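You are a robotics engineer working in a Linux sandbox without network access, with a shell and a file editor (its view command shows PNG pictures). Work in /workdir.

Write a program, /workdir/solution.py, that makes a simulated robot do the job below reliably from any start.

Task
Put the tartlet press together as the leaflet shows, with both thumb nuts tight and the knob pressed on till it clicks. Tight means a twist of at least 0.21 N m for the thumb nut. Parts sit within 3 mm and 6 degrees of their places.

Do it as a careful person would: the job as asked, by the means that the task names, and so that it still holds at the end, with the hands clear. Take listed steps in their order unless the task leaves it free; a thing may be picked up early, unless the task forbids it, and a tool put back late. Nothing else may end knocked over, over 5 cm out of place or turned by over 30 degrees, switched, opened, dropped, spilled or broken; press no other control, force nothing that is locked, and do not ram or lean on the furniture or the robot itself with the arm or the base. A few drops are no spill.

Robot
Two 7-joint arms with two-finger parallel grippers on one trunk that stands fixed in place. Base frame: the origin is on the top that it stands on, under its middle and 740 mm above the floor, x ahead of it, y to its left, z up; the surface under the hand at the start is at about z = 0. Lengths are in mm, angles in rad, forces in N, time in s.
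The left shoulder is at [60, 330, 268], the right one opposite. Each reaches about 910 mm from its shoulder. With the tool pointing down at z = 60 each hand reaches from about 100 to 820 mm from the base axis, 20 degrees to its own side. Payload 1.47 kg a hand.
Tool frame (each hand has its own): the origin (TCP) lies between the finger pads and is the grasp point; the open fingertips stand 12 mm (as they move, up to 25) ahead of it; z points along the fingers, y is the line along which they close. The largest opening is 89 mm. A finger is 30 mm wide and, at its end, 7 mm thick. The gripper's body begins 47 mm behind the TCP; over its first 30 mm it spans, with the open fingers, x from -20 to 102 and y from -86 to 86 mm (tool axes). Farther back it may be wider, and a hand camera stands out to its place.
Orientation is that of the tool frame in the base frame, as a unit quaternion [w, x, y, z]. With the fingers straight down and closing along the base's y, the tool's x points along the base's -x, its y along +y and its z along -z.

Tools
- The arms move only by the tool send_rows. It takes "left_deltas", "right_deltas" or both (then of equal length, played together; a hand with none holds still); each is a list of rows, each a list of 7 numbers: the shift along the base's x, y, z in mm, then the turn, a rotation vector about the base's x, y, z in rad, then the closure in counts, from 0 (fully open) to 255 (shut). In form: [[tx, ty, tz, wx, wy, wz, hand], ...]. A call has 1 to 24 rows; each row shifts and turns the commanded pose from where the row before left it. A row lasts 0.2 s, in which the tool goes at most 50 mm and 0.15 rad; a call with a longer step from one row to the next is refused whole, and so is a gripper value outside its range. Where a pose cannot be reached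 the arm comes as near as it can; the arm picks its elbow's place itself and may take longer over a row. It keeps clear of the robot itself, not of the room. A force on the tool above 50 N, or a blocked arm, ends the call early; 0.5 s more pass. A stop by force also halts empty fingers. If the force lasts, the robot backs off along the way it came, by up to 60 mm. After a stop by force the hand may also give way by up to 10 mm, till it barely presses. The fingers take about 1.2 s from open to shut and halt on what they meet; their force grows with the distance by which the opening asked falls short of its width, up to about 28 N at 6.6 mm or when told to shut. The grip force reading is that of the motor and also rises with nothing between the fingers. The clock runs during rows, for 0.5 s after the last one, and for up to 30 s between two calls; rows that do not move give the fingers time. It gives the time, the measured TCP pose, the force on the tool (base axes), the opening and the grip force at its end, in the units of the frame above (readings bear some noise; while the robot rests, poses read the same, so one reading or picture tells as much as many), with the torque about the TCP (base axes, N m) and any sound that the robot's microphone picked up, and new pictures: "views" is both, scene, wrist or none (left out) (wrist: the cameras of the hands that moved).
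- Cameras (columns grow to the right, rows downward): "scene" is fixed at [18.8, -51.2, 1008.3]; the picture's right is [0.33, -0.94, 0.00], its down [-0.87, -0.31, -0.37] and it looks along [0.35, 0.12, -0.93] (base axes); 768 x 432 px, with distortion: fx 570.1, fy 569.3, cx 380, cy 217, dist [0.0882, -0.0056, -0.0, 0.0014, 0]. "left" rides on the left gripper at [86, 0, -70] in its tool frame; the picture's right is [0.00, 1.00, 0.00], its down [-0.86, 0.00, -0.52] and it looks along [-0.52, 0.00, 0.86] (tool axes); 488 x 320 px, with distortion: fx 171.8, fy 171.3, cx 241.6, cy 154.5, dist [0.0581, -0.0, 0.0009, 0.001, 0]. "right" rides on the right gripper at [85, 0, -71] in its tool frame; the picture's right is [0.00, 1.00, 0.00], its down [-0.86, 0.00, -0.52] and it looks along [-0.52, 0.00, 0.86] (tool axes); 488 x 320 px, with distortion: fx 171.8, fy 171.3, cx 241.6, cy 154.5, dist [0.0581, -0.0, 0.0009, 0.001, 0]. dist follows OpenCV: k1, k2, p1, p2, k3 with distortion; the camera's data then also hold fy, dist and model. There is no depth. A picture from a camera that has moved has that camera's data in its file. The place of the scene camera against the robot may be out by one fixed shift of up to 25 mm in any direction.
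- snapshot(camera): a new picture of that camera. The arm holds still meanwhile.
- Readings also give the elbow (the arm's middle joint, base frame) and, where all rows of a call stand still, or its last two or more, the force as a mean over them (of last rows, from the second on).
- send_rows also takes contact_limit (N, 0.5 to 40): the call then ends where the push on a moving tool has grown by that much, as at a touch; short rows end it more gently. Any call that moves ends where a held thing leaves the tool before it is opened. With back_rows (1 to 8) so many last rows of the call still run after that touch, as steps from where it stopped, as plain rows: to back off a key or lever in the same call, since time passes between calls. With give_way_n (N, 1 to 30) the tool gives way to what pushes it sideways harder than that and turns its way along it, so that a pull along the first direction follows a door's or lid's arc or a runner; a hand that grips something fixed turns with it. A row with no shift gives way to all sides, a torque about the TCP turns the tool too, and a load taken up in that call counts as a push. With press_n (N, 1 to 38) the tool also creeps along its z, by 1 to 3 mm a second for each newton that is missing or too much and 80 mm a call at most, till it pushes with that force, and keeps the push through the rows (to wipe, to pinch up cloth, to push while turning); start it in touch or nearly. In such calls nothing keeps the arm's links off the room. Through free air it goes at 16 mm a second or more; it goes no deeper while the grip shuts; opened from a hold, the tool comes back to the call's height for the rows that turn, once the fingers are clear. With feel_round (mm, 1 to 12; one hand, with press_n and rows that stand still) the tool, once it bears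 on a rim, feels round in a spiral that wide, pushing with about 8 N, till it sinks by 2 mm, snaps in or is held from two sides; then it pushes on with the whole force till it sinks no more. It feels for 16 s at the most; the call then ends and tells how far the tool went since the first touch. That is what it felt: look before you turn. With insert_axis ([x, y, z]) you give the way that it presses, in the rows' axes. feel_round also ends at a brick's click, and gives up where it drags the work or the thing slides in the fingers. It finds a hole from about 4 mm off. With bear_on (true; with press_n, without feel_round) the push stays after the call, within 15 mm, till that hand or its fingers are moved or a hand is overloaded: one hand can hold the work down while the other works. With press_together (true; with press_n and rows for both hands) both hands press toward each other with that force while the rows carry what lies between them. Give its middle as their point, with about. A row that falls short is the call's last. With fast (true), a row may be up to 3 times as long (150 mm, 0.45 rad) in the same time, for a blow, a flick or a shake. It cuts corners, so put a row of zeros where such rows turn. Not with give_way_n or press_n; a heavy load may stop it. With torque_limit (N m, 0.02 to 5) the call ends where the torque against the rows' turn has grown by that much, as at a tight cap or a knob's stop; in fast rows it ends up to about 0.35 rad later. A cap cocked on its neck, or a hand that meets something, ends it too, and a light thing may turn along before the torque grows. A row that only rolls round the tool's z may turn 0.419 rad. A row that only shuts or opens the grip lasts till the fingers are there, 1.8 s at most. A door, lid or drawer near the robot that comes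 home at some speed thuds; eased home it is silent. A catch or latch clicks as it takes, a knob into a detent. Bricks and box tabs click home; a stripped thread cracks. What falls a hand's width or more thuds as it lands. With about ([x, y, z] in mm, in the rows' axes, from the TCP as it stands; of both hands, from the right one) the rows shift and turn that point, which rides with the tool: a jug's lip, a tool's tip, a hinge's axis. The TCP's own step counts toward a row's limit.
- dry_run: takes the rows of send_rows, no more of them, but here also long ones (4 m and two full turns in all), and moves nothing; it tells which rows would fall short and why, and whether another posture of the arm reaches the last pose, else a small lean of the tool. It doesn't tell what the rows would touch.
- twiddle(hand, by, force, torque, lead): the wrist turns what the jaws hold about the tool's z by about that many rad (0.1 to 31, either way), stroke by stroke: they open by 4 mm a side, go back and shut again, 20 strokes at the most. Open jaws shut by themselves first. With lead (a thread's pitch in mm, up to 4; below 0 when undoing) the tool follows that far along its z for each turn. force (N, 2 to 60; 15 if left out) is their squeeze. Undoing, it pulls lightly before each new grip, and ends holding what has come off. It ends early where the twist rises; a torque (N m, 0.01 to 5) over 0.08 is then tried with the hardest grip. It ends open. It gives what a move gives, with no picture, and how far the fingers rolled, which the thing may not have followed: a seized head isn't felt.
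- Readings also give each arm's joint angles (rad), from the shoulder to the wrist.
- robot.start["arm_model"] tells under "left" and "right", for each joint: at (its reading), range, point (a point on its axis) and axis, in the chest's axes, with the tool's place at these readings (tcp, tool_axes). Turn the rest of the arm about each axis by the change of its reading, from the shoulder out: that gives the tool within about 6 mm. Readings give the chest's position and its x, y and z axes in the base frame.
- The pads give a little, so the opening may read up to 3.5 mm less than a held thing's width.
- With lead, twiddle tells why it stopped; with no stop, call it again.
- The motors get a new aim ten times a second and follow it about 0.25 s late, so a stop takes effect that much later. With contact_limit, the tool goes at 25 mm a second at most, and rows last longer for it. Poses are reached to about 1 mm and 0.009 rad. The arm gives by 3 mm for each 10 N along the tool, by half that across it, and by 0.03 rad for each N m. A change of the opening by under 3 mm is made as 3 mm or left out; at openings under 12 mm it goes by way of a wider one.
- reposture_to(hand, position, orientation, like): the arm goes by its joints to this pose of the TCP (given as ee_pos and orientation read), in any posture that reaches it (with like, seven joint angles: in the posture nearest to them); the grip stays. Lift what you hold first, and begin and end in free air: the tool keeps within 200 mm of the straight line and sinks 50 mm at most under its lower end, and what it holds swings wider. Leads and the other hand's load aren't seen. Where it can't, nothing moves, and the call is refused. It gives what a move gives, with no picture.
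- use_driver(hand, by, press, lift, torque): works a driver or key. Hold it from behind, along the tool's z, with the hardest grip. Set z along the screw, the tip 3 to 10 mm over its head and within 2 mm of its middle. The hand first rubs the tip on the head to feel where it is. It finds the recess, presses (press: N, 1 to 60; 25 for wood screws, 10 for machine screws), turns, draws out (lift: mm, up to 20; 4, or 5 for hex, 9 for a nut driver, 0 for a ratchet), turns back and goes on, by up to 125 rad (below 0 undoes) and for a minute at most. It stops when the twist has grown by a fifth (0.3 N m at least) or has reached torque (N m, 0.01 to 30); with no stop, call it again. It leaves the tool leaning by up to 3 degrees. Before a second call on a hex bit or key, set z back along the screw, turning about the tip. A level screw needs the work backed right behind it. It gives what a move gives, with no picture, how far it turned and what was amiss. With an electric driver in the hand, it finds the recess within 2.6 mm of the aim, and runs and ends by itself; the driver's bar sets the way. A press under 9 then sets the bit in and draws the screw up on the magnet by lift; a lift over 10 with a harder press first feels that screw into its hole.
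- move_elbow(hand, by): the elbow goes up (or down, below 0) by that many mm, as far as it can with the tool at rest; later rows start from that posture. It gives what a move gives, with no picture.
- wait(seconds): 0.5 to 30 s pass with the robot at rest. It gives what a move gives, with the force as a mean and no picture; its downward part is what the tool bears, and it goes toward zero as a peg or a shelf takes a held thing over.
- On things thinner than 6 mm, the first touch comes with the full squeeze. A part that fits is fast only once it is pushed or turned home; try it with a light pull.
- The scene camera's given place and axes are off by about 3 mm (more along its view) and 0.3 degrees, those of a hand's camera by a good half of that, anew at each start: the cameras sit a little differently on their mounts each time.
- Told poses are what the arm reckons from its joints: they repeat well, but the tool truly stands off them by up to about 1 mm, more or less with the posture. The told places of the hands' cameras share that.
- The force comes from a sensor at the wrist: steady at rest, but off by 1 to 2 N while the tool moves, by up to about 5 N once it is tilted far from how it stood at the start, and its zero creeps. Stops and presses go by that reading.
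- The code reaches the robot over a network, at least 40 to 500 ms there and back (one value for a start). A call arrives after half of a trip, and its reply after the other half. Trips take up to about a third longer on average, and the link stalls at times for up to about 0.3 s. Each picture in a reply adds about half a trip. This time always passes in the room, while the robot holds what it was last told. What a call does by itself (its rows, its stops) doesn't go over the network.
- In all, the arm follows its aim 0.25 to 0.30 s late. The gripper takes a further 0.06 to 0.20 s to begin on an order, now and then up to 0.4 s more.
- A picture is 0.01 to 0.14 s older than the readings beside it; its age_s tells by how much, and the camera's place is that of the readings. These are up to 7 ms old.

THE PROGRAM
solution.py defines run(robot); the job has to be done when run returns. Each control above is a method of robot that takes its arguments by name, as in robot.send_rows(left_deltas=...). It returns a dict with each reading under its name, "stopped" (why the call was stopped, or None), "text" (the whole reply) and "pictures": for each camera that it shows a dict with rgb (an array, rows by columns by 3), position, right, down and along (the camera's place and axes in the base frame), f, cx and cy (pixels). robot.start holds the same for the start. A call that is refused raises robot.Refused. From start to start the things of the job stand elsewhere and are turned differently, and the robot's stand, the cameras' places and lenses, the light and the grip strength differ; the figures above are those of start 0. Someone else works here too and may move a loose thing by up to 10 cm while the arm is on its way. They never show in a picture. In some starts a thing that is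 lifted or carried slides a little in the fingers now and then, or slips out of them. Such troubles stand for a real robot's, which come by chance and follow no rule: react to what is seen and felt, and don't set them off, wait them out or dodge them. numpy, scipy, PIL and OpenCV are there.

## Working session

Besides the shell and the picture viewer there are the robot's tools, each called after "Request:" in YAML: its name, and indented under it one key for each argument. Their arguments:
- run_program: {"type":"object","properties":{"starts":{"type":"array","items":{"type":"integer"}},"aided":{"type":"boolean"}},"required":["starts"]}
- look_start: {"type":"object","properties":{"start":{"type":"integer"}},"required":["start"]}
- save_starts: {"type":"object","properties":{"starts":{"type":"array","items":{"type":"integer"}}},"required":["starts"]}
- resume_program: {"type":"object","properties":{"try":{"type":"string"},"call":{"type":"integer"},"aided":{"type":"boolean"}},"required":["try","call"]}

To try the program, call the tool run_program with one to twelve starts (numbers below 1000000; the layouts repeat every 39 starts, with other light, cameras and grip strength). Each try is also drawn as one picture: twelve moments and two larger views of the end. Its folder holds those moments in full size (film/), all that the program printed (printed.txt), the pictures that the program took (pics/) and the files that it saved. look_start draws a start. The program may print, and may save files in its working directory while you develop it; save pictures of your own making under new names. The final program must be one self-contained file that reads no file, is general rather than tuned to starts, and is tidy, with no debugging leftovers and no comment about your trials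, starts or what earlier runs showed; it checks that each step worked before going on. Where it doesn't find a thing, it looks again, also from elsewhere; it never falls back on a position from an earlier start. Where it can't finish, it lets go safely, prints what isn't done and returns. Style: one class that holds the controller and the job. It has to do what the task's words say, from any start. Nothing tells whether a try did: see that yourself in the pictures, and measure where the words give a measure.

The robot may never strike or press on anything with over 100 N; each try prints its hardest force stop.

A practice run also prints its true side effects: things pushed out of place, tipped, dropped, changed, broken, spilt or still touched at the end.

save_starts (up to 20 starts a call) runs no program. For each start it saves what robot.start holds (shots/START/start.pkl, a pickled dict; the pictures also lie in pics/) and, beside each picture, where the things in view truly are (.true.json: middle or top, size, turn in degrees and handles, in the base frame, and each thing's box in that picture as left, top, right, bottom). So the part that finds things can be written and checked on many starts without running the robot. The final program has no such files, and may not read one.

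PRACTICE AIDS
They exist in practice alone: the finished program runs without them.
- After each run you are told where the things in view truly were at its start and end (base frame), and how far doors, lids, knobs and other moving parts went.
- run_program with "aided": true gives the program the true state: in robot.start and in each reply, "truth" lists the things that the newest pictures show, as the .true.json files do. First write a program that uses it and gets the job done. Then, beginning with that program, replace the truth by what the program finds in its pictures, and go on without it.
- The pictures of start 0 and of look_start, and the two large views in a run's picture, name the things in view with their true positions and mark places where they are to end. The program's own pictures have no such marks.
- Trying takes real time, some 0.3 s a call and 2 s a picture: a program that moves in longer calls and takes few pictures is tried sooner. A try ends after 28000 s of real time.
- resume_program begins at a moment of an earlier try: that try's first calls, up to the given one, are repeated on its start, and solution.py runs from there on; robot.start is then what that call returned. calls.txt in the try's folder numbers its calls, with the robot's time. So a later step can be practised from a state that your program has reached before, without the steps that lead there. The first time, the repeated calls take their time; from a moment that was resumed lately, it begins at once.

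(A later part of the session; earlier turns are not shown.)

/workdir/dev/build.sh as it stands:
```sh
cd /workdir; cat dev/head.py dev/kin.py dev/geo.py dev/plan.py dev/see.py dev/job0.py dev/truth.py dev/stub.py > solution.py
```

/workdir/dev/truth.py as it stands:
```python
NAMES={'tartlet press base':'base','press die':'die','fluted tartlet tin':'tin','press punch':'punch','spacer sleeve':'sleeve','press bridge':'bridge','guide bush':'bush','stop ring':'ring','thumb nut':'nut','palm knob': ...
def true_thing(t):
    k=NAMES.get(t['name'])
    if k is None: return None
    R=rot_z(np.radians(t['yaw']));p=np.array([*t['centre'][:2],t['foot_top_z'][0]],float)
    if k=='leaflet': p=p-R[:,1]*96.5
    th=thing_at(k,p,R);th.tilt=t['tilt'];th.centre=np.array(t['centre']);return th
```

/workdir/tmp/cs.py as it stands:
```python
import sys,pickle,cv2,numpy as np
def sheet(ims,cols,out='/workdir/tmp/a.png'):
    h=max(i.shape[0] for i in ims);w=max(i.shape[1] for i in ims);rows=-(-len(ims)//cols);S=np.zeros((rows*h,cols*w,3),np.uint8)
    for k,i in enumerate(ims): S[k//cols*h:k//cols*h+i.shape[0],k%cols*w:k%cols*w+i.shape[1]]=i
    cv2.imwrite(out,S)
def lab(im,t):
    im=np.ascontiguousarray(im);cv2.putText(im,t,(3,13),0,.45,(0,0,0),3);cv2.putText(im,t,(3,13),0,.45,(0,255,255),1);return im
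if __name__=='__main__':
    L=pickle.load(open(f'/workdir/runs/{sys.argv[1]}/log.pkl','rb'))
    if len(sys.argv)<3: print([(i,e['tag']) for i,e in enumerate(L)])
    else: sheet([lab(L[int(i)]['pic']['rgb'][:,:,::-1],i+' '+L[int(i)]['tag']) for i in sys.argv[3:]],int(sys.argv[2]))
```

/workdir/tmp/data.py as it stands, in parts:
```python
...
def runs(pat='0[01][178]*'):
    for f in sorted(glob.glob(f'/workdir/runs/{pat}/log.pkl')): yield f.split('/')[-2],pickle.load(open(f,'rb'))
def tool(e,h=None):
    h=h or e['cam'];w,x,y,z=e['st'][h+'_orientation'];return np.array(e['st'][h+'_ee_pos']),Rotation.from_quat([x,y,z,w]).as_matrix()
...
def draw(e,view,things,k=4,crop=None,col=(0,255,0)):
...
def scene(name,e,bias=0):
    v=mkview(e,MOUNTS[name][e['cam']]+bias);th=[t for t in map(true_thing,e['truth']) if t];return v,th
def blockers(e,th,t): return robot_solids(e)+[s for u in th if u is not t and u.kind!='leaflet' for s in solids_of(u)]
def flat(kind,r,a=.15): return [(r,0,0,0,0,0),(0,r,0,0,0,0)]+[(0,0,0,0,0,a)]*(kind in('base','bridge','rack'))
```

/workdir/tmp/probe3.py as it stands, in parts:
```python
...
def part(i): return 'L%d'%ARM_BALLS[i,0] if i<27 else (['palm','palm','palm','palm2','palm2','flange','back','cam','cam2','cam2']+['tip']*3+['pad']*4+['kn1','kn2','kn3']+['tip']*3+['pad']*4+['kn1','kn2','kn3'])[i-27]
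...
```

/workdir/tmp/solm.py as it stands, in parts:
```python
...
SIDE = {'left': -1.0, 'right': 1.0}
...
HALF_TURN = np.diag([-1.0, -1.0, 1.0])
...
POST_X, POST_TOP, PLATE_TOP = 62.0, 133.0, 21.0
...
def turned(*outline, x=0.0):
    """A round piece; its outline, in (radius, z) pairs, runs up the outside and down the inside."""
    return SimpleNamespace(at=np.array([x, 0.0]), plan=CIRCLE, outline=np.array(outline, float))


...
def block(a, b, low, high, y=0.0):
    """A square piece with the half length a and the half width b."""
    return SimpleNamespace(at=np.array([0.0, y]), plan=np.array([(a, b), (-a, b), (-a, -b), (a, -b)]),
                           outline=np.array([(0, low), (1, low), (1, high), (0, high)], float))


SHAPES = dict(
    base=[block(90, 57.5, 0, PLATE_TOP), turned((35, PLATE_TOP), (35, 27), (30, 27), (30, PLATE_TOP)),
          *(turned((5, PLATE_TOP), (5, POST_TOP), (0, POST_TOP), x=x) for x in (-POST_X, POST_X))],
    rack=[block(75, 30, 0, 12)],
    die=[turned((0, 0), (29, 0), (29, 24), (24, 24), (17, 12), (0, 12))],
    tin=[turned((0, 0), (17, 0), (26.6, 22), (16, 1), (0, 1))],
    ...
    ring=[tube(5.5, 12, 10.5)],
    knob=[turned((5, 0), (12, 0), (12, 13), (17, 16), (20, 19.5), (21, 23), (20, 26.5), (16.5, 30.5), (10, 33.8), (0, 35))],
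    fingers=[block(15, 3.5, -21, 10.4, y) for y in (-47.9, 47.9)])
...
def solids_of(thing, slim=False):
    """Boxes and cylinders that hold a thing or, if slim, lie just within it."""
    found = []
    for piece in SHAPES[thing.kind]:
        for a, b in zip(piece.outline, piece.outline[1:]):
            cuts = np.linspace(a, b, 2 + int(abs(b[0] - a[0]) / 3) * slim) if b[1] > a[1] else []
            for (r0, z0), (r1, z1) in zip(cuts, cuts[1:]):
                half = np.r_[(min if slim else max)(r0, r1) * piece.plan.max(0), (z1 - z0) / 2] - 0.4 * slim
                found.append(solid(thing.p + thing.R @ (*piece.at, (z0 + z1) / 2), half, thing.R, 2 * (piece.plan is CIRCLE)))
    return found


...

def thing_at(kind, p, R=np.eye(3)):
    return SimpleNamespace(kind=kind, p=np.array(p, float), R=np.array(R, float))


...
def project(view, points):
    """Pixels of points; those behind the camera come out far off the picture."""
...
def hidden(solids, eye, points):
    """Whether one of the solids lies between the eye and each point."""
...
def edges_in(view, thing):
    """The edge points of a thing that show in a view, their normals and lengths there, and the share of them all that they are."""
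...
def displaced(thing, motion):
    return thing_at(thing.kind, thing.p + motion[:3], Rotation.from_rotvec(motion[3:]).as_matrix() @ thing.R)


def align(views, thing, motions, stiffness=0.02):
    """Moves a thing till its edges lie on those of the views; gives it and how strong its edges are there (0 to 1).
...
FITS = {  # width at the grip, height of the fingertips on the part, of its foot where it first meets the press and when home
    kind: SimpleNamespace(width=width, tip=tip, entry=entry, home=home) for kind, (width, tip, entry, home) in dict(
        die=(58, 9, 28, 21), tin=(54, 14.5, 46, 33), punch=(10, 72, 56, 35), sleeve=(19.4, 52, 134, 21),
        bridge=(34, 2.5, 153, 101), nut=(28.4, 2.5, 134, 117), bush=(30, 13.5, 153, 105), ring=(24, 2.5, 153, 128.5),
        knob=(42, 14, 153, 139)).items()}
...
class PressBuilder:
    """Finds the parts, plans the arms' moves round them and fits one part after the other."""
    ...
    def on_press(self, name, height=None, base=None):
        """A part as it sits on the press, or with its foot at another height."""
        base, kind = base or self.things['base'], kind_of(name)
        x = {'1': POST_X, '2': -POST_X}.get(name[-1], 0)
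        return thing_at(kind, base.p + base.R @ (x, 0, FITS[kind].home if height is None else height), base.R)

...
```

```bash
cd /workdir/tmp; export OMP_NUM_THREADS=1 OPENBLAS_NUM_THREADS=1; cat > d8.py <<'E'
from data import *
import collections
rng=np.random.default_rng(0);D=collections.defaultdict(list);bias=np.array(eval(sys.argv[1]));ims=[]
for name,L in runs(sys.argv[2]):
    for e in L:
        if not e['tag'].startswith('press'): continue
        k=e['tag'][6:];p,R=tool(e)
        v,th=scene(name,e,bias);c=[t for t in th if t.kind=='base']
        if not c: print('no base',name,k);continue
        t=c[0];v.blockers=blockers(e,th,t)
        f,q=align([v],displaced(t,np.r_[rng.uniform(-4,4,2),0,0,0,rng.uniform(-.04,.04)]),flat('base',8,.08))
        near=bool(e.get('held')) and (p+R@e['held']['p'])[2]<FITS[k].entry+14
        D[k,near].append(np.r_[(R.T@(f.p-t.p))[:2],np.degrees(np.arctan2(*(t.R.T@f.R)[[1,0],0])),q,edges_in(v,f)[3]])
        if name.endswith(sys.argv[3]) and near: ims.append(lab(cv2.resize(draw(e,v,[f],2),(488,320),interpolation=cv2.INTER_AREA),k))
for k in sorted(D):
    r=np.array(D[k]);print(k,len(r),'mean',r[:,:3].mean(0).round(1),'sd',r[:,:3].std(0).round(1),'max',abs(r[:,:2]).max().round(1),'q',r[:,3].min().round(2),np.median(r[:,3]).round(2),'vis',r[:,4].min().round(2))
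if ims: sheet(ims,3)
E
python d8.py "(0.4,0,0)" '011*' start13 > m1.txt 2>&1 & python d8.py "(0.4,0,0)" '008*' xx > m2.txt 2>&1; wait; cat m1.txt m2.txt | cut -c1-130
```

```text
('', False) 6 mean [-0.6  0.1 -0.1] sd [0.5 0.5 0.4] max 1.4 q 0.61 0.63 vis 0.87
('bridge', np.False_) 9 mean [-1.2 -0.4 -0.3] sd [0.8 1.  0.5] max 2.7 q 0.65 0.69 vis 0.08
('bridge', np.True_) 9 mean [-0.8 -0.1 -0.2] sd [0.6 0.4 0.3] max 1.9 q 0.65 0.67 vis 0.23
('bush', np.False_) 7 mean [-0.5 -0.7 -0. ] sd [0.5 0.4 0.2] max 1.4 q 0.65 0.66 vis 0.44
('bush', np.True_) 7 mean [-0.7 -0.5 -0.1] sd [0.4 0.3 0.2] max 1.3 q 0.64 0.65 vis 0.39
('die', np.False_) 10 mean [-0.6 -0.1  0. ] sd [0.6 0.8 0.3] max 1.6 q 0.59 0.65 vis 0.8
('die', np.True_) 10 mean [-0.6 -0.1 -0. ] sd [0.3 0.3 0.4] max 1.1 q 0.51 0.58 vis 0.54
('knob', np.False_) 6 mean [-0.2 -0.6 -0.1] sd [0.6 0.4 0.2] max 1.1 q 0.65 0.66 vis 0.46
('knob', np.True_) 6 mean [-0.4 -0.3  0. ] sd [0.3 0.3 0.3] max 1.0 q 0.61 0.64 vis 0.39
('nut', np.False_) 17 mean [ 0.6 -0.4 -0. ] sd [1.8 0.7 0.3] max 4.0 q 0.58 0.61 vis 0.36
('nut', np.True_) 17 mean [ 0.  -0.3 -0.2] sd [1.5 0.7 0.4] max 2.9 q 0.58 0.61 vis 0.23
('punch', np.False_) 9 mean [-0.9 -0.8 -0.3] sd [0.7 1.  0.4] max 3.0 q 0.66 0.67 vis 0.61
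('punch', np.True_) 9 mean [-0.3 -0.2 -0.3] sd [0.9 0.5 0.2] max 2.0 q 0.57 0.61 vis 0.59
('ring', np.False_) 12 mean [-0.9 -0.8 -0.1] sd [0.5 0.5 0.3] max 1.7 q 0.62 0.64 vis 0.45
('ring', np.True_) 12 mean [-0.8 -0.7 -0.1] sd [0.4 0.4 0.3] max 1.3 q 0.59 0.62 vis 0.38
('sleeve', np.False_) 18 mean [-0.4  0.  -0.1] sd [0.9 0.9 0.3] max 2.4 q 0.62 0.65 vis 0.62
('sleeve', np.True_) 18 mean [-0.5 -0.1 -0.2] sd [0.8 0.7 0.3] max 2.2 q 0.6 0.63 vis 0.48
('tin', np.False_) 9 mean [-0.3 -0.2 -0.1] sd [0.5 0.9 0.4] max 1.7 q 0.63 0.65 vis 0.67
('tin', np.True_) 9 mean [-0.8 -0.1 -0.1] sd [0.7 0.4 0.4] max 1.7 q 0.46 0.51 vis 0.61
('', False) 5 mean [-2.3 -0.1  0.3] sd [0.3 0.2 0.2] max 2.7 q 0.62 0.62 vis 0.45
('bridge', np.False_) 8 mean [-0.5  0.1  0.2] sd [0.6 0.5 0.3] max 1.6 q 0.58 0.7 vis 0.07
('bridge', np.True_) 8 mean [-0.5 -0.6 -0.2] sd [0.6 0.4 0.3] max 1.7 q 0.64 0.66 vis 0.23
('bush', np.False_) 5 mean [-0.1 -0.4 -0.2] sd [0.4 0.4 0.2] max 1.0 q 0.65 0.67 vis 0.47
('bush', np.True_) 5 mean [-0.3 -0.  -0.3] sd [0.5 0.6 0.2] max 1.1 q 0.65 0.67 vis 0.42
('die', np.False_) 21 mean [-0.3 -0.3 -0.3] sd [0.5 0.6 0.4] max 2.1 q 0.6 0.66 vis 0.78
('die', np.True_) 9 mean [-0.6  0.  -0.2] sd [0.5 0.5 0.4] max 1.2 q 0.52 0.58 vis 0.53
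('knob', np.False_) 5 mean [-0.3 -1.  -0.3] sd [0.8 0.8 0.2] max 2.4 q 0.64 0.65 vis 0.46
('knob', np.True_) 5 mean [-0.5 -0.9 -0.2] sd [0.6 0.9 0.3] max 2.0 q 0.63 0.65 vis 0.38
('nut', np.False_) 25 mean [ 1.4 -1.1 -0.3] sd [1.9 0.7 0.3] max 3.5 q 0.59 0.63 vis 0.36
('nut', np.True_) 13 mean [-0.6 -0.5 -0.2] sd [2.  0.6 0.4] max 3.6 q 0.61 0.62 vis 0.24
('punch', np.False_) 8 mean [-1.  -0.4 -0.3] sd [0.8 0.9 0.5] max 2.4 q 0.63 0.67 vis 0.59
('punch', np.True_) 8 mean [-0.5  0.2 -0.3] sd [0.8 0.4 0.4] max 1.7 q 0.58 0.6 vis 0.59
('ring', np.False_) 5 mean [ 0.1 -0.2 -0.3] sd [0.6 0.7 0.2] max 1.3 q 0.65 0.66 vis 0.45
('ring', np.True_) 5 mean [ 0.1 -0.1 -0.2] sd [0.5 0.3 0.2] max 1.0 q 0.62 0.65 vis 0.47
('sleeve', np.False_) 16 mean [-0.4 -0.  -0.2] sd [1.1 0.6 0.4] max 2.8 q 0.6 0.63 vis 0.63
('sleeve', np.True_) 16 mean [-0.2  0.1 -0.2] sd [1.1 0.8 0.3] max 2.5 q 0.58 0.62 vis 0.49
('tin', np.False_) 9 mean [-0.6 -0.3 -0.2] sd [0.6 0.8 0.5] max 1.5 q 0.63 0.64 vis 0.66
('tin', np.True_) 9 mean [-1.  -0.  -0.2] sd [0.6 0.8 0.2] max 2.2 q 0.47 0.51 vis 0.59
```

View /workdir/tmp/a.png

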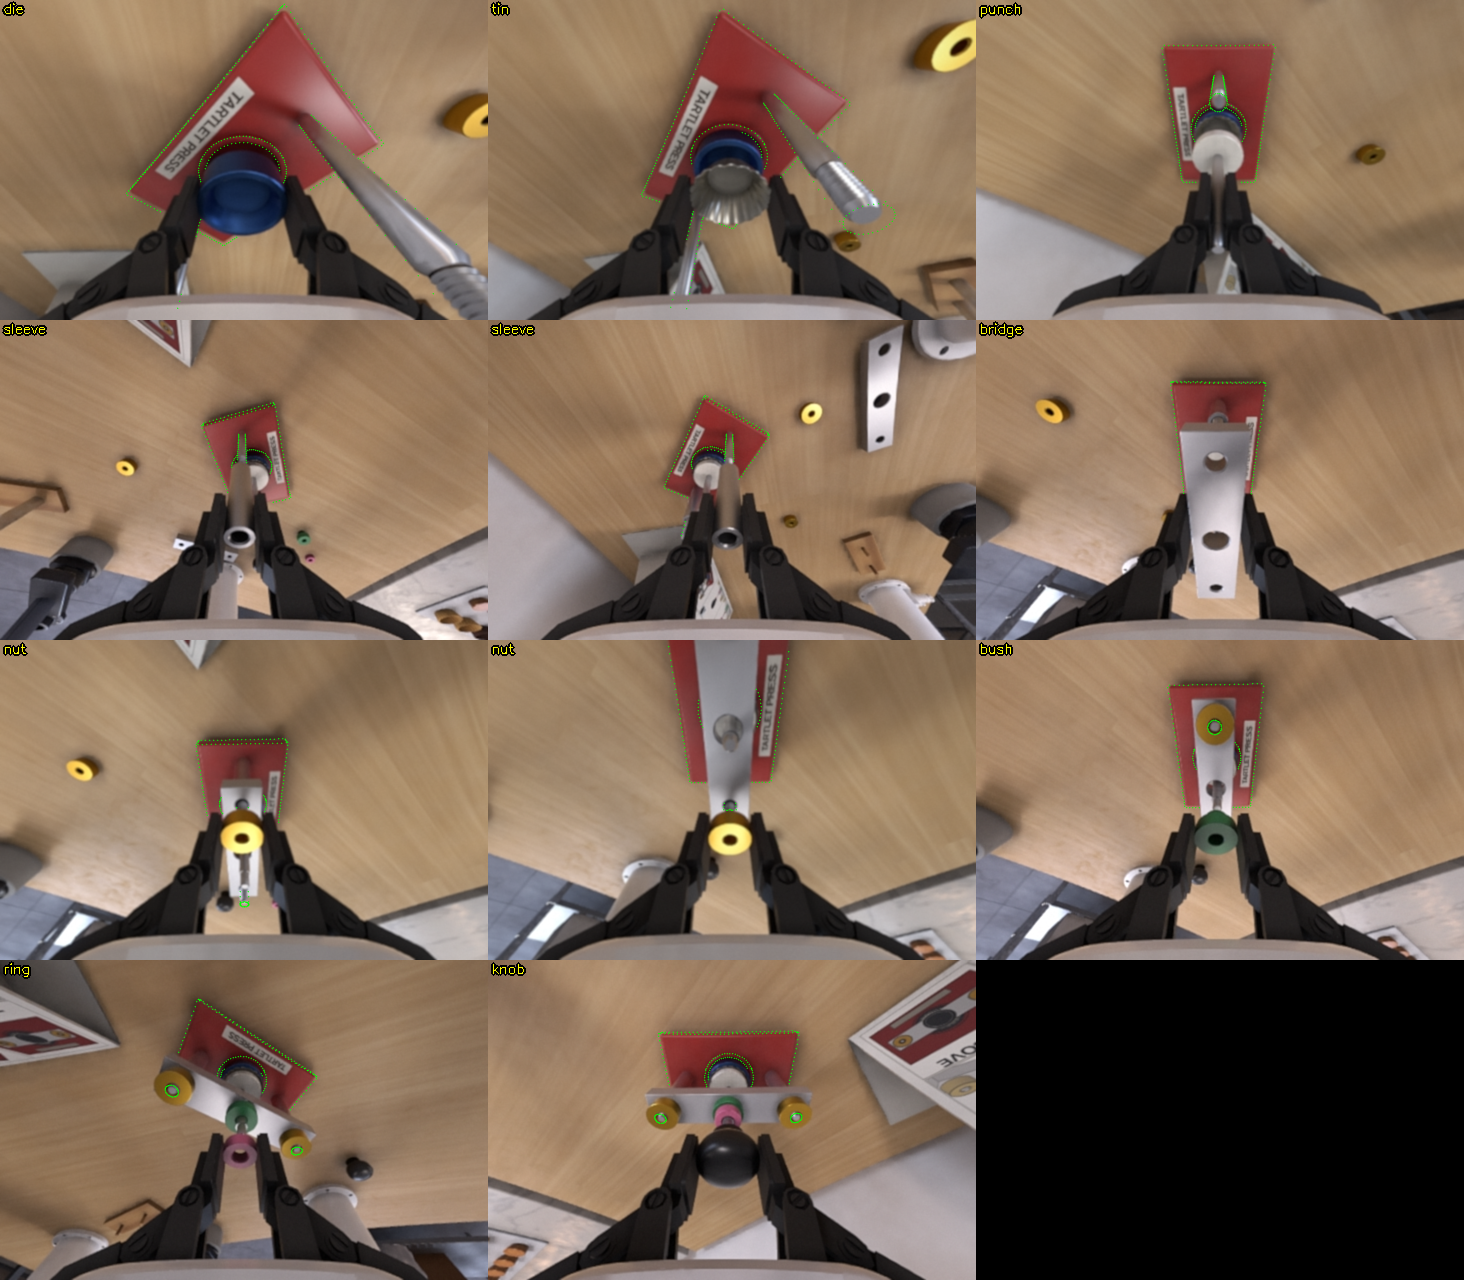

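```bash
cd /workdir/tmp; export OMP_NUM_THREADS=1 OPENBLAS_NUM_THREADS=1; cat > d9.py <<'E'
from data import *
ims=[];bias=np.array([.4,0,0])
for name,L in runs('011_start[13]*'):
    for e in L:
        if e['tag'] not in('press tin','press die','fitted die','fitted tin'): continue
        v,th=scene(name,e,bias);c=[t for t in th if t.kind=='base']
        if not c: continue
        t=c[0];v.blockers=blockers(e,th,t);f,q=align([v],t,flat('base',4,.04))
        for x in(-62,62):
            P=f.p+f.R@(x,0,128);q=project(v,P);d=norm(P-v.eye)
            if d<110 and 40<q[0]<448 and 40<q[1]<260 and not hidden(v.blockers,v.eye,P[None])[0] and len(ims)<12:
                k=5;im=draw(e,v,[f],k);m=((q+.5)*k).astype(int);ims.append(lab(im[max(m[1]-180,0):m[1]+180,max(m[0]-180,0):m[0]+180],f'{name[4:]} {d:.0f}'))
sheet(ims,4)
E
python d9.py
```

```text
(no output)
```

View /workdir/tmp/a.png

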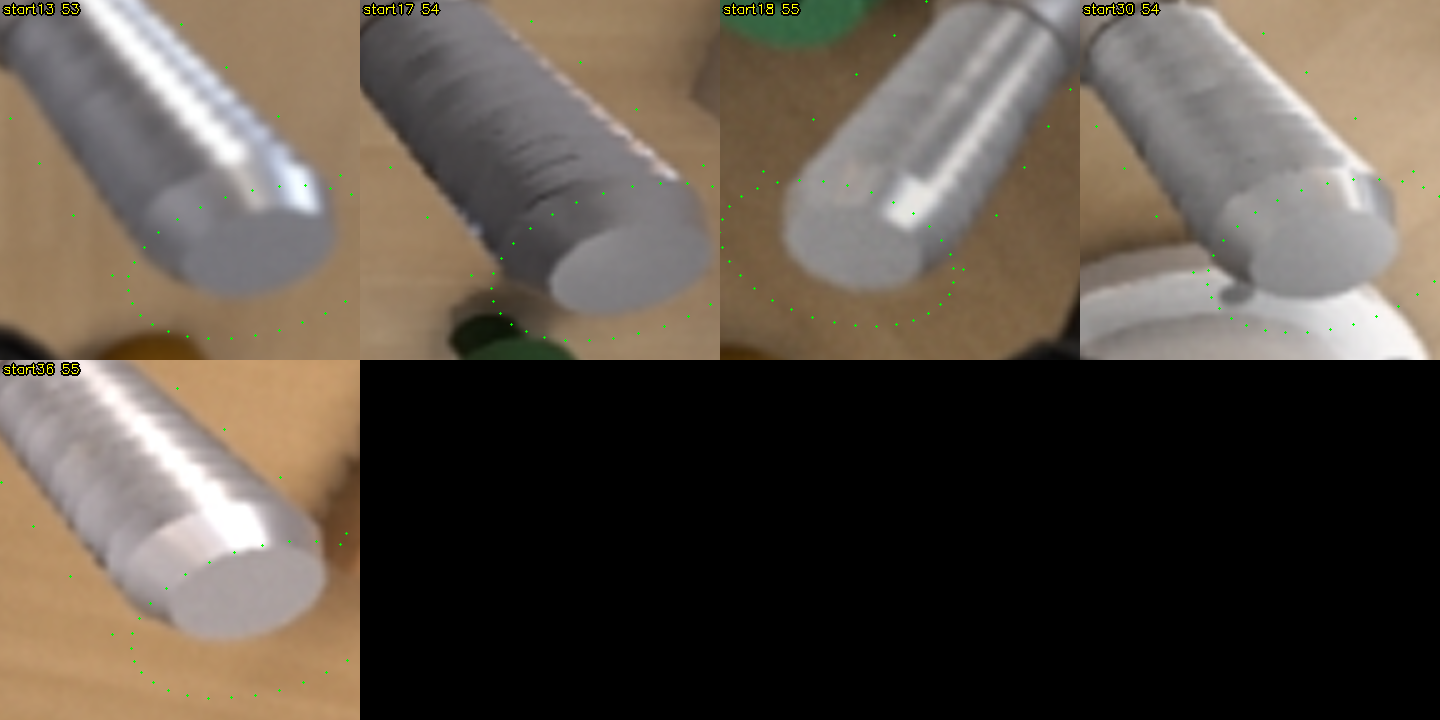

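```bash
cd /workdir; export OMP_NUM_THREADS=1 OPENBLAS_NUM_THREADS=1; python - <<'E'
import re
s=open('dev/geo.py').read()
s=s.replace("""          *(turned((5, PLATE_TOP), (5, POST_TOP), (0, POST_TOP), x=x) for x in (-POST_X, POST_X))],""","""          *(turned((5, PLATE_TOP), (5, 114), (4, 115), (4, 131), (3, POST_TOP), (0, POST_TOP), x=x) for x in (-POST_X, POST_X))],""")
s=s.replace("for piece in SHAPES[thing.kind]:","for piece in thing.pieces:")
s=s.replace("""def thing_at(kind, p, R=np.eye(3)):
    return SimpleNamespace(kind=kind, p=np.array(p, float), R=np.array(R, float))""","""def thing_at(kind, p, R=np.eye(3), pieces=None):
    return SimpleNamespace(kind=kind, p=np.array(p, float), R=np.array(R, float), pieces=pieces or SHAPES.get(kind))


def joined(base, parts):
    \"\"\"A base and the parts that stand upright on it, as one thing.\"\"\"
    places = [(part, base.R.T @ (part.p - base.p)) for part in parts]
    return thing_at(base.kind, base.p, base.R, base.pieces + [
        SimpleNamespace(at=piece.at + p[:2], plan=piece.plan, outline=piece.outline + (0, p[2])) for part, p in places for piece in part.pieces])""")
open('dev/geo.py','w').write(s)
s=open('dev/see.py').read()
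s=s.replace("for piece in SHAPES[thing.kind]:","for piece in thing.pieces:").replace("Rotation.from_rotvec(motion[3:]).as_matrix() @ thing.R)","Rotation.from_rotvec(motion[3:]).as_matrix() @ thing.R, thing.pieces)")
open('dev/see.py','w').write(s)
E
sh dev/build.sh; cp solution.py tmp/solm.py; cd tmp; cat > d10.py <<'E'
from data import *
import solm
V=[]
for name,L in runs(sys.argv[1]):
    for e in L:
        if e['tag'] in('press die','press tin','fitted die','fitted tin','press punch') :
            v,th=scene(name,e,np.array([.4,0,0]));del v.rays;v.colour=v.colour.astype(np.float16);c=[t for t in th if t.kind=='base']
            if not c or np.random.rand()<.4: continue
            t=c[0];p,R=tool(e);v.blockers=[s for s in blockers(e,th,t) if norm(s.centre-p)<200];V.append((v,align([v],t,flat('base',4,.04))[0]))
V=V[:16]
f=lambda a,b,h,r,s,z,q,zz,u,H:[block(a,b,0,h),turned((r,h),(r,z),(s,z),(s,h)),*(turned((q,h),(q,zz),(u,zz+1),(u,H-2),(u-1,H),(0,H),x=x) for x in(-62,62))]
x=np.array([89.5,57,20,35,30,27,5,114,4,133.]);x0=x.copy()
def ev(x): return np.mean([align([v],thing_at('base',t.p,t.R,f(*x)),flat('base',1.5,.02)[:2])[1] for v,t in V])
best=q0=ev(x)
for step in(1,.4):
    for i in range(len(x)):
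        for s in(step,-step):
            for _ in range(4):
                y=x.copy();y[i]+=s*(3 if i==7 else 1);q=ev(y)
                if q<=best+.0002: break
                best,x=q,y
print(len(V),x0,'->',x.round(1),round(q0,3),round(best,3),flush=True)
E
python d10.py '011_start[13]*' > m1.txt 2>&1 & python d10.py '008*' > m2.txt 2>&1; wait; cat m1.txt m2.txt | cut -c1-230
```

```text
16 [ 89.5  57.   20.   35.   30.   27.    5.  114.    4.  133. ] -> [ 89.5  57.   18.   30.6  30.4  28.    5.  115.2   4.  132.6] 0.648 0.681
16 [ 89.5  57.   20.   35.   30.   27.    5.  114.    4.  133. ] -> [ 89.5  57.4  17.6  30.2  30.   26.6   5.  114.    4.  132.4] 0.648 0.681
```

```bash
cd /workdir; export OMP_NUM_THREADS=1 OPENBLAS_NUM_THREADS=1; python - <<'E'
s=open('dev/geo.py').read()
s=s.replace("base=[block(90, 57.5, 0, PLATE_TOP), turned((35, PLATE_TOP), (35, 27), (30, 27), (30, PLATE_TOP)),","base=[block(89.5, 57.3, 0, 18), turned((31, PLATE_TOP), (31, 27), (30, 27), (30, PLATE_TOP)),")
s=s.replace("knob=[turned((5, 0), (12, 0), (12, 13), (17, 16), (20, 19.5), (21, 23), (20, 26.5), (16.5, 30.5), (10, 33.8), (0, 35))]","knob=[turned((5, 0), (11, 0), (11, 9), (17, 13.5), (20.4, 18), (21.3, 22), (20.4, 26), (17, 30.3), (10.6, 34), (0, 35.5))]")
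open('dev/geo.py','w').write(s)
s=open('tmp/d8.py').read()
s=s.replace("t=c[0];v.blockers=blockers(e,th,t)","""t=c[0];b0=thing_at('base',**{a:e['things']['base'][a] for a in'pR'})
        if t.R[:,0]@b0.R[:,0]<0: t.R=t.R@HALF_TURN
        on=[PressBuilder.on_press(None,n,base=t) for n in e['fitted']]
        rest=[u for u in th if not any(u.kind==o.kind and norm(u.p-o.p)<8 for o in on)]
        v.blockers=blockers(e,rest,t)
        if sys.argv[4]=='j': t=joined(t,on)
        else: v.blockers+=[s for o in on for s in solids_of(o)]""")
open('tmp/d8.py','w').write(s)
E
sh dev/build.sh; cp solution.py tmp/solm.py; cd tmp; python d8.py "(0.4,0,0)" '011*' start13 j > m1.txt 2>&1 & python d8.py "(0.4,0,0)" '011*' xx n > m2.txt 2>&1; wait; paste -d'\n' m1.txt m2.txt | cut -c1-130
```

```text
('', False) 6 mean [-0.8  0.2 -0.2] sd [0.6 0.5 0.4] max 1.8 q 0.64 0.66 vis 0.92
('', False) 6 mean [-0.8  0.2 -0.2] sd [0.6 0.5 0.4] max 1.8 q 0.64 0.66 vis 0.84
('bridge', np.False_) 9 mean [-0.6 -0.2 -0.2] sd [0.9 1.1 0.7] max 2.2 q 0.65 0.71 vis 0.04
('bridge', np.False_) 9 mean [-0.6 -0.2 -0.2] sd [0.8 1.1 0.7] max 2.3 q 0.66 0.71 vis 0.07
('bridge', np.True_) 9 mean [-0.1 -0.1 -0.1] sd [0.6 0.7 0.3] max 1.3 q 0.64 0.7 vis 0.13
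('bridge', np.True_) 9 mean [-0.1 -0.3 -0.2] sd [0.6 0.5 0.3] max 1.2 q 0.66 0.7 vis 0.21
('bush', np.False_) 7 mean [-0.2 -0.5 -0. ] sd [0.4 0.4 0.2] max 1.1 q 0.69 0.71 vis 0.78
('bush', np.False_) 7 mean [-0.3 -0.7 -0.1] sd [0.5 0.5 0.2] max 1.6 q 0.69 0.69 vis 0.41
('bush', np.True_) 7 mean [-0.4 -0.4 -0.2] sd [0.4 0.3 0.3] max 1.0 q 0.71 0.72 vis 0.71
('bush', np.True_) 7 mean [-0.5 -0.5 -0.2] sd [0.4 0.3 0.3] max 1.2 q 0.69 0.7 vis 0.37
('die', np.False_) 10 mean [-0.5 -0.  -0.1] sd [0.5 0.8 0.3] max 1.6 q 0.63 0.68 vis 0.76
('die', np.False_) 10 mean [-0.5 -0.  -0.1] sd [0.5 0.8 0.3] max 1.6 q 0.63 0.68 vis 0.76
('die', np.True_) 10 mean [-0.6 -0.  -0.1] sd [0.3 0.3 0.2] max 1.3 q 0.64 0.67 vis 0.53
('die', np.True_) 10 mean [-0.6 -0.  -0.1] sd [0.3 0.3 0.2] max 1.3 q 0.64 0.67 vis 0.53
('knob', np.False_) 6 mean [-0.1 -0.6 -0.2] sd [0.5 0.4 0.2] max 1.4 q 0.67 0.7 vis 0.8
('knob', np.False_) 6 mean [-0.1 -0.6 -0. ] sd [0.6 0.3 0.2] max 1.1 q 0.69 0.71 vis 0.41
('knob', np.True_) 6 mean [-0.2 -0.3 -0.1] sd [0.2 0.1 0.3] max 0.6 q 0.66 0.69 vis 0.72
('knob', np.True_) 6 mean [-0.2 -0.3  0. ] sd [0.2 0.2 0.3] max 0.5 q 0.68 0.71 vis 0.37
('nut', np.False_) 17 mean [-0.1 -0.6 -0.1] sd [0.4 0.5 0.2] max 1.3 q 0.64 0.67 vis 0.65
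('nut', np.False_) 17 mean [-0.  -0.6 -0.1] sd [0.7 0.5 0.3] max 1.7 q 0.62 0.66 vis 0.3
('nut', np.True_) 17 mean [ 0.  -0.3 -0.1] sd [0.6 0.5 0.2] max 1.5 q 0.63 0.65 vis 0.52
('nut', np.True_) 17 mean [-0.2 -0.4 -0.1] sd [0.8 0.3 0.3] max 1.8 q 0.61 0.69 vis 0.17
('punch', np.False_) 9 mean [-0.3 -0.5 -0. ] sd [0.7 1.1 0.5] max 3.1 q 0.68 0.7 vis 0.71
('punch', np.False_) 9 mean [-0.7 -0.4 -0.1] sd [0.7 1.3 0.5] max 3.0 q 0.68 0.7 vis 0.56
('punch', np.True_) 9 mean [-0.  -0.2 -0.3] sd [0.6 0.4 0.3] max 1.0 q 0.67 0.7 vis 0.71
('punch', np.True_) 9 mean [-0.3 -0.2 -0.3] sd [0.6 0.4 0.3] max 1.3 q 0.66 0.69 vis 0.58
('ring', np.False_) 12 mean [-0.4 -0.6 -0. ] sd [0.4 0.4 0.2] max 1.3 q 0.66 0.67 vis 0.81
('ring', np.False_) 12 mean [-0.7 -0.7 -0.1] sd [0.5 0.4 0.3] max 1.4 q 0.69 0.69 vis 0.43
('ring', np.True_) 12 mean [-0.3 -0.4 -0.1] sd [0.2 0.2 0.2] max 0.8 q 0.64 0.65 vis 0.77
('ring', np.True_) 12 mean [-0.5 -0.5 -0.1] sd [0.3 0.3 0.3] max 0.9 q 0.66 0.68 vis 0.36
('sleeve', np.False_) 18 mean [-0.1 -0.  -0. ] sd [0.8 0.5 0.3] max 1.6 q 0.66 0.7 vis 0.72
('sleeve', np.False_) 18 mean [-0.3  0.1 -0. ] sd [0.8 0.7 0.3] max 1.9 q 0.65 0.69 vis 0.62
('sleeve', np.True_) 18 mean [-0.4 -0.2 -0.1] sd [0.8 0.4 0.2] max 2.3 q 0.65 0.69 vis 0.51
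('sleeve', np.True_) 18 mean [-0.5 -0.1 -0.2] sd [0.7 0.5 0.3] max 1.8 q 0.65 0.68 vis 0.34
('tin', np.False_) 9 mean [-0.1 -0.1 -0.2] sd [0.5 0.6 0.3] max 1.1 q 0.7 0.72 vis 0.76
('tin', np.False_) 9 mean [-0.4 -0.1 -0.2] sd [0.5 0.6 0.3] max 1.3 q 0.68 0.72 vis 0.62
('tin', np.True_) 9 mean [-0.4 -0.  -0.1] sd [0.2 0.4 0.4] max 0.8 q 0.63 0.66 vis 0.65
('tin', np.True_) 9 mean [-0.5 -0.  -0.1] sd [0.2 0.3 0.4] max 0.8 q 0.62 0.64 vis 0.61
```

```bash
cd /workdir/tmp; export OMP_NUM_THREADS=1; cat > d11.py <<'E'
from data import *
ims=[]
for name,L in runs('011_start[23]*'):
    S=[e for e in L if e['tag']=='survey']
    for e in S[::3][:2]: ims.append(lab(e['pic']['rgb'][:,:,::-1].copy(),name))
sheet(ims[:12],3)
E
python d11.py
```

```text
(no output)
```

View /workdir/tmp/a.png

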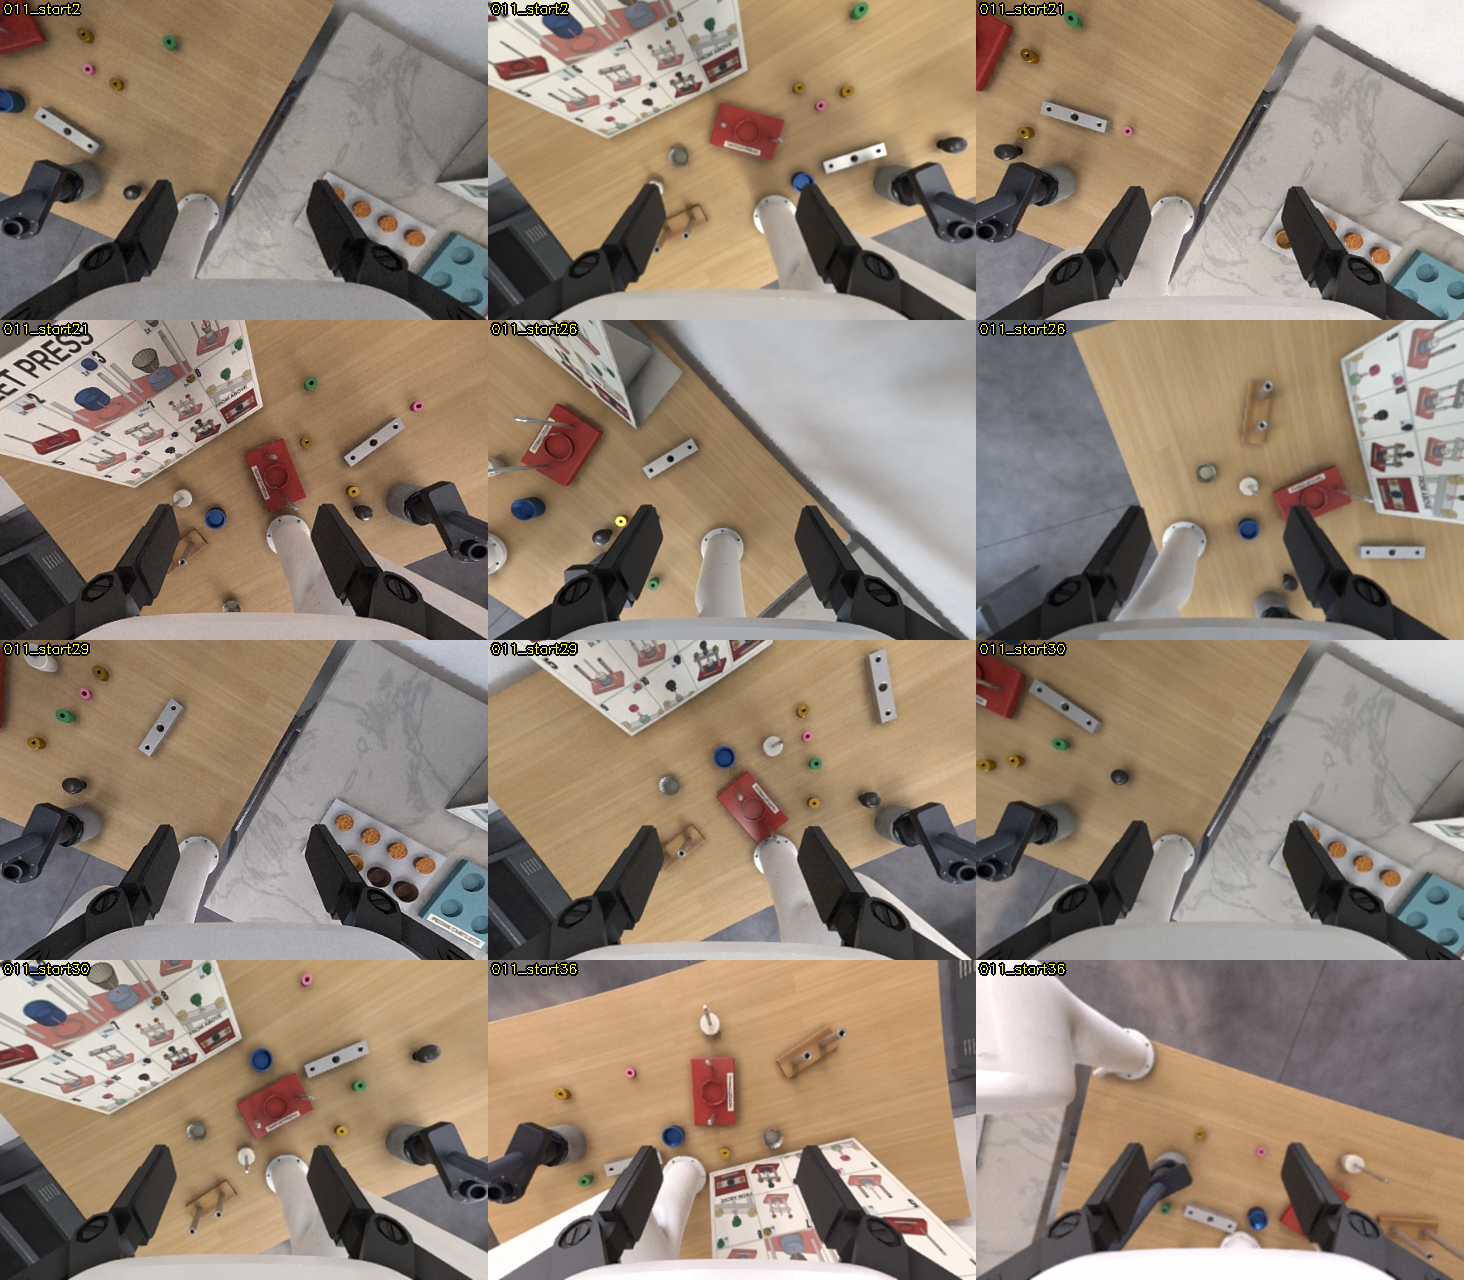

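```bash
cd /workdir/tmp; export OMP_NUM_THREADS=1; cat > d12.py <<'E'
from data import *
P=dict(wood=(0,0),grey=(-.165,.27),base=(.6,.23),ring=(.27,.48),nut=(.07,-.55),die=(-.48,.68),bush=(-.62,-.07))
C=np.array([(120,170,200),(200,200,200),(0,0,200),(200,100,255),(0,255,255),(255,0,0),(0,200,0)],np.uint8)
ims=[]
for name,L in runs(sys.argv[1]):
    S=[e for e in L if e['tag']=='survey']
    for e in S[3:4]:
        v,th=scene(name,e);l=norm(v.colour[...,None,:2]-np.array(list(P.values())),axis=-1).argmin(-1)
        im=C[l].astype(float);im[l<=1]*=np.clip(np.exp(v.colour[l<=1][:,2:]),0,1.25)
        ims+=[lab(cv2.resize(x,None,fx=1.5,fy=1.5,interpolation=cv2.INTER_NEAREST),name) for x in(e['pic']['rgb'][:,:,::-1].copy(),im.astype(np.uint8))]
sheet(ims[:6],2)
E
python d12.py '008*'
```

```text
(no output)
```

View /workdir/tmp/a.png

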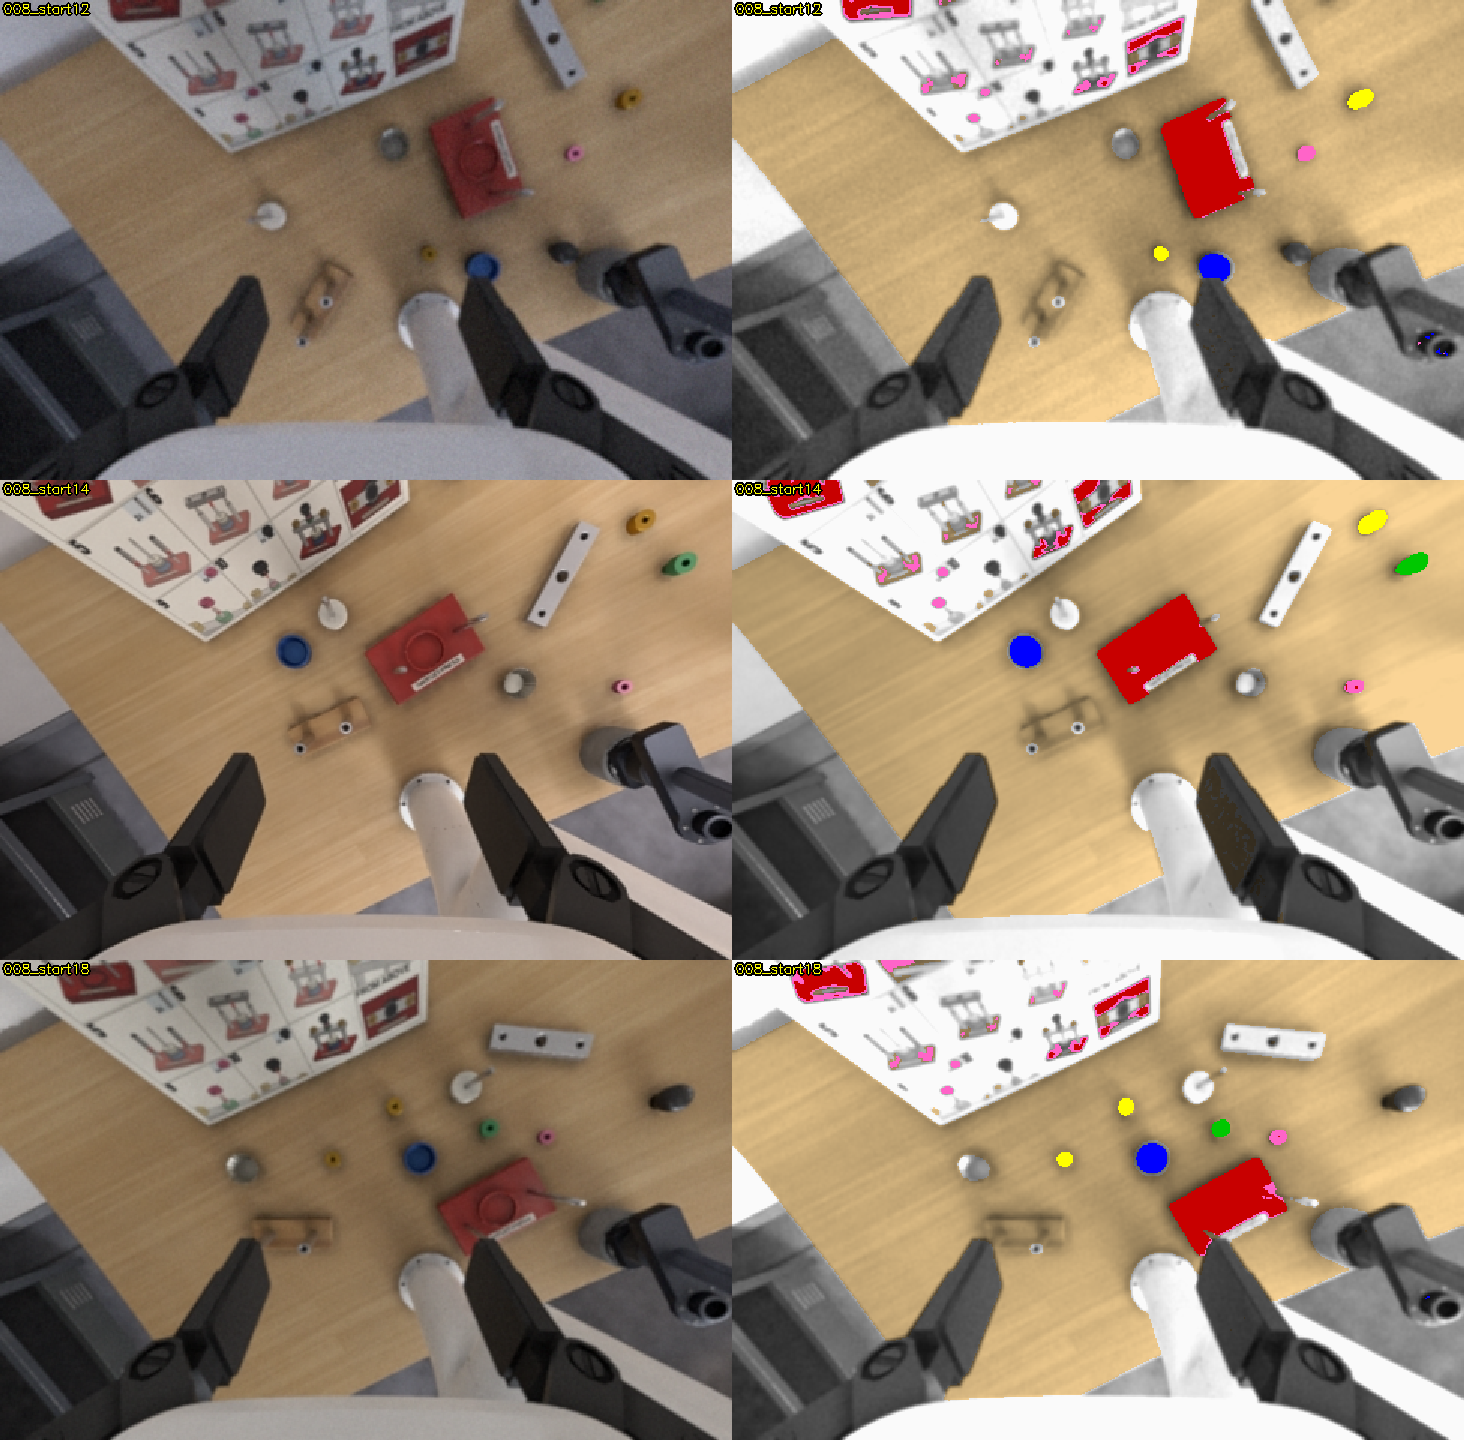

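```bash
cd /workdir/tmp; export OMP_NUM_THREADS=1; ls ../shots | wc -l; cat > d13.py <<'E'
from data import *
import os
rows=[]
for n in sorted(os.listdir('/workdir/shots'),key=int):
    st=pickle.load(open(f'/workdir/shots/{n}/start.pkl','rb'))
    for h in SIDE:
        rgb=st['pictures'][h]['rgb'].astype(np.float32);soft=cv2.GaussianBlur(rgb,(0,0),.7);c=np.log(soft+6)@np.float32([(1,0,0),(-1,-1,1),(0,1,0)]);w=c[...,0]-c[...,1]
        m=(w>.27)&(w<.75)&(c[...,2]>4)&(c[...,0]<.35);m[276:]=0
        rows.append([int(n),m.mean(),*np.median(c[m],0),*np.median(c[300:,200:290].reshape(-1,3),0),st[h+'_ee_pos'][2],st[h+'_elbow'][2],st[h+'_gripper_width']])
r=np.array(rows);np.set_printoptions(suppress=True,linewidth=150);print(np.percentile(r,[0,5,50,95,100],axis=0).round(2));print(r[np.argsort(r[:,1])[:8]].round(2))
print(np.percentile(r[:,2:5]-r[:,5:8],[0,5,50,95,100],axis=0).round(2))
E
python d13.py
```

```text
39
[[  0.     0.13   0.09  -0.36   4.49  -0.11  -0.05   4.88 224.3  438.9   88.7 ]
 [  1.85   0.33   0.14  -0.34   4.68  -0.04  -0.03   5.03 254.52 496.    88.7 ]
 [ 19.     0.44   0.19  -0.29   4.86   0.     0.03   5.29 307.75 548.55  88.8 ]
 [ 36.15   0.52   0.23  -0.22   5.06   0.06   0.09   5.5  355.7  565.    88.92]
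 [ 38.     0.57   0.25  -0.19   5.14   0.1    0.13   5.56 356.3  566.1   89.  ]]
[[ 20.     0.13   0.09  -0.19   4.8   -0.11   0.13   5.33 338.2  545.    88.7 ]
 [ 11.     0.29   0.18  -0.27   4.81  -0.     0.04   5.3  257.6  523.    88.8 ]
 [ 26.     0.32   0.19  -0.31   4.79  -0.02   0.04   5.35 288.4  561.    88.8 ]
 [ 20.     0.33   0.19  -0.24   5.05   0.     0.     5.56 341.7  542.    88.7 ]
 [ 36.     0.33   0.23  -0.29   5.11   0.08  -0.03   5.33 322.3  558.8   88.8 ]
 [  8.     0.33   0.22  -0.35   4.7    0.03  -0.05   5.42 265.2  533.9   88.8 ]
 [  6.     0.33   0.18  -0.25   4.95   0.02   0.03   5.26 224.3  532.    88.8 ]
 [  1.     0.34   0.2   -0.25   4.83   0.01   0.07   5.21 340.7  539.1   88.9 ]]
[[ 0.13 -0.36 -0.72]
 [ 0.15 -0.35 -0.65]
 [ 0.19 -0.32 -0.43]
 [ 0.22 -0.26 -0.2 ]
 [ 0.23 -0.24 -0.14]]
```

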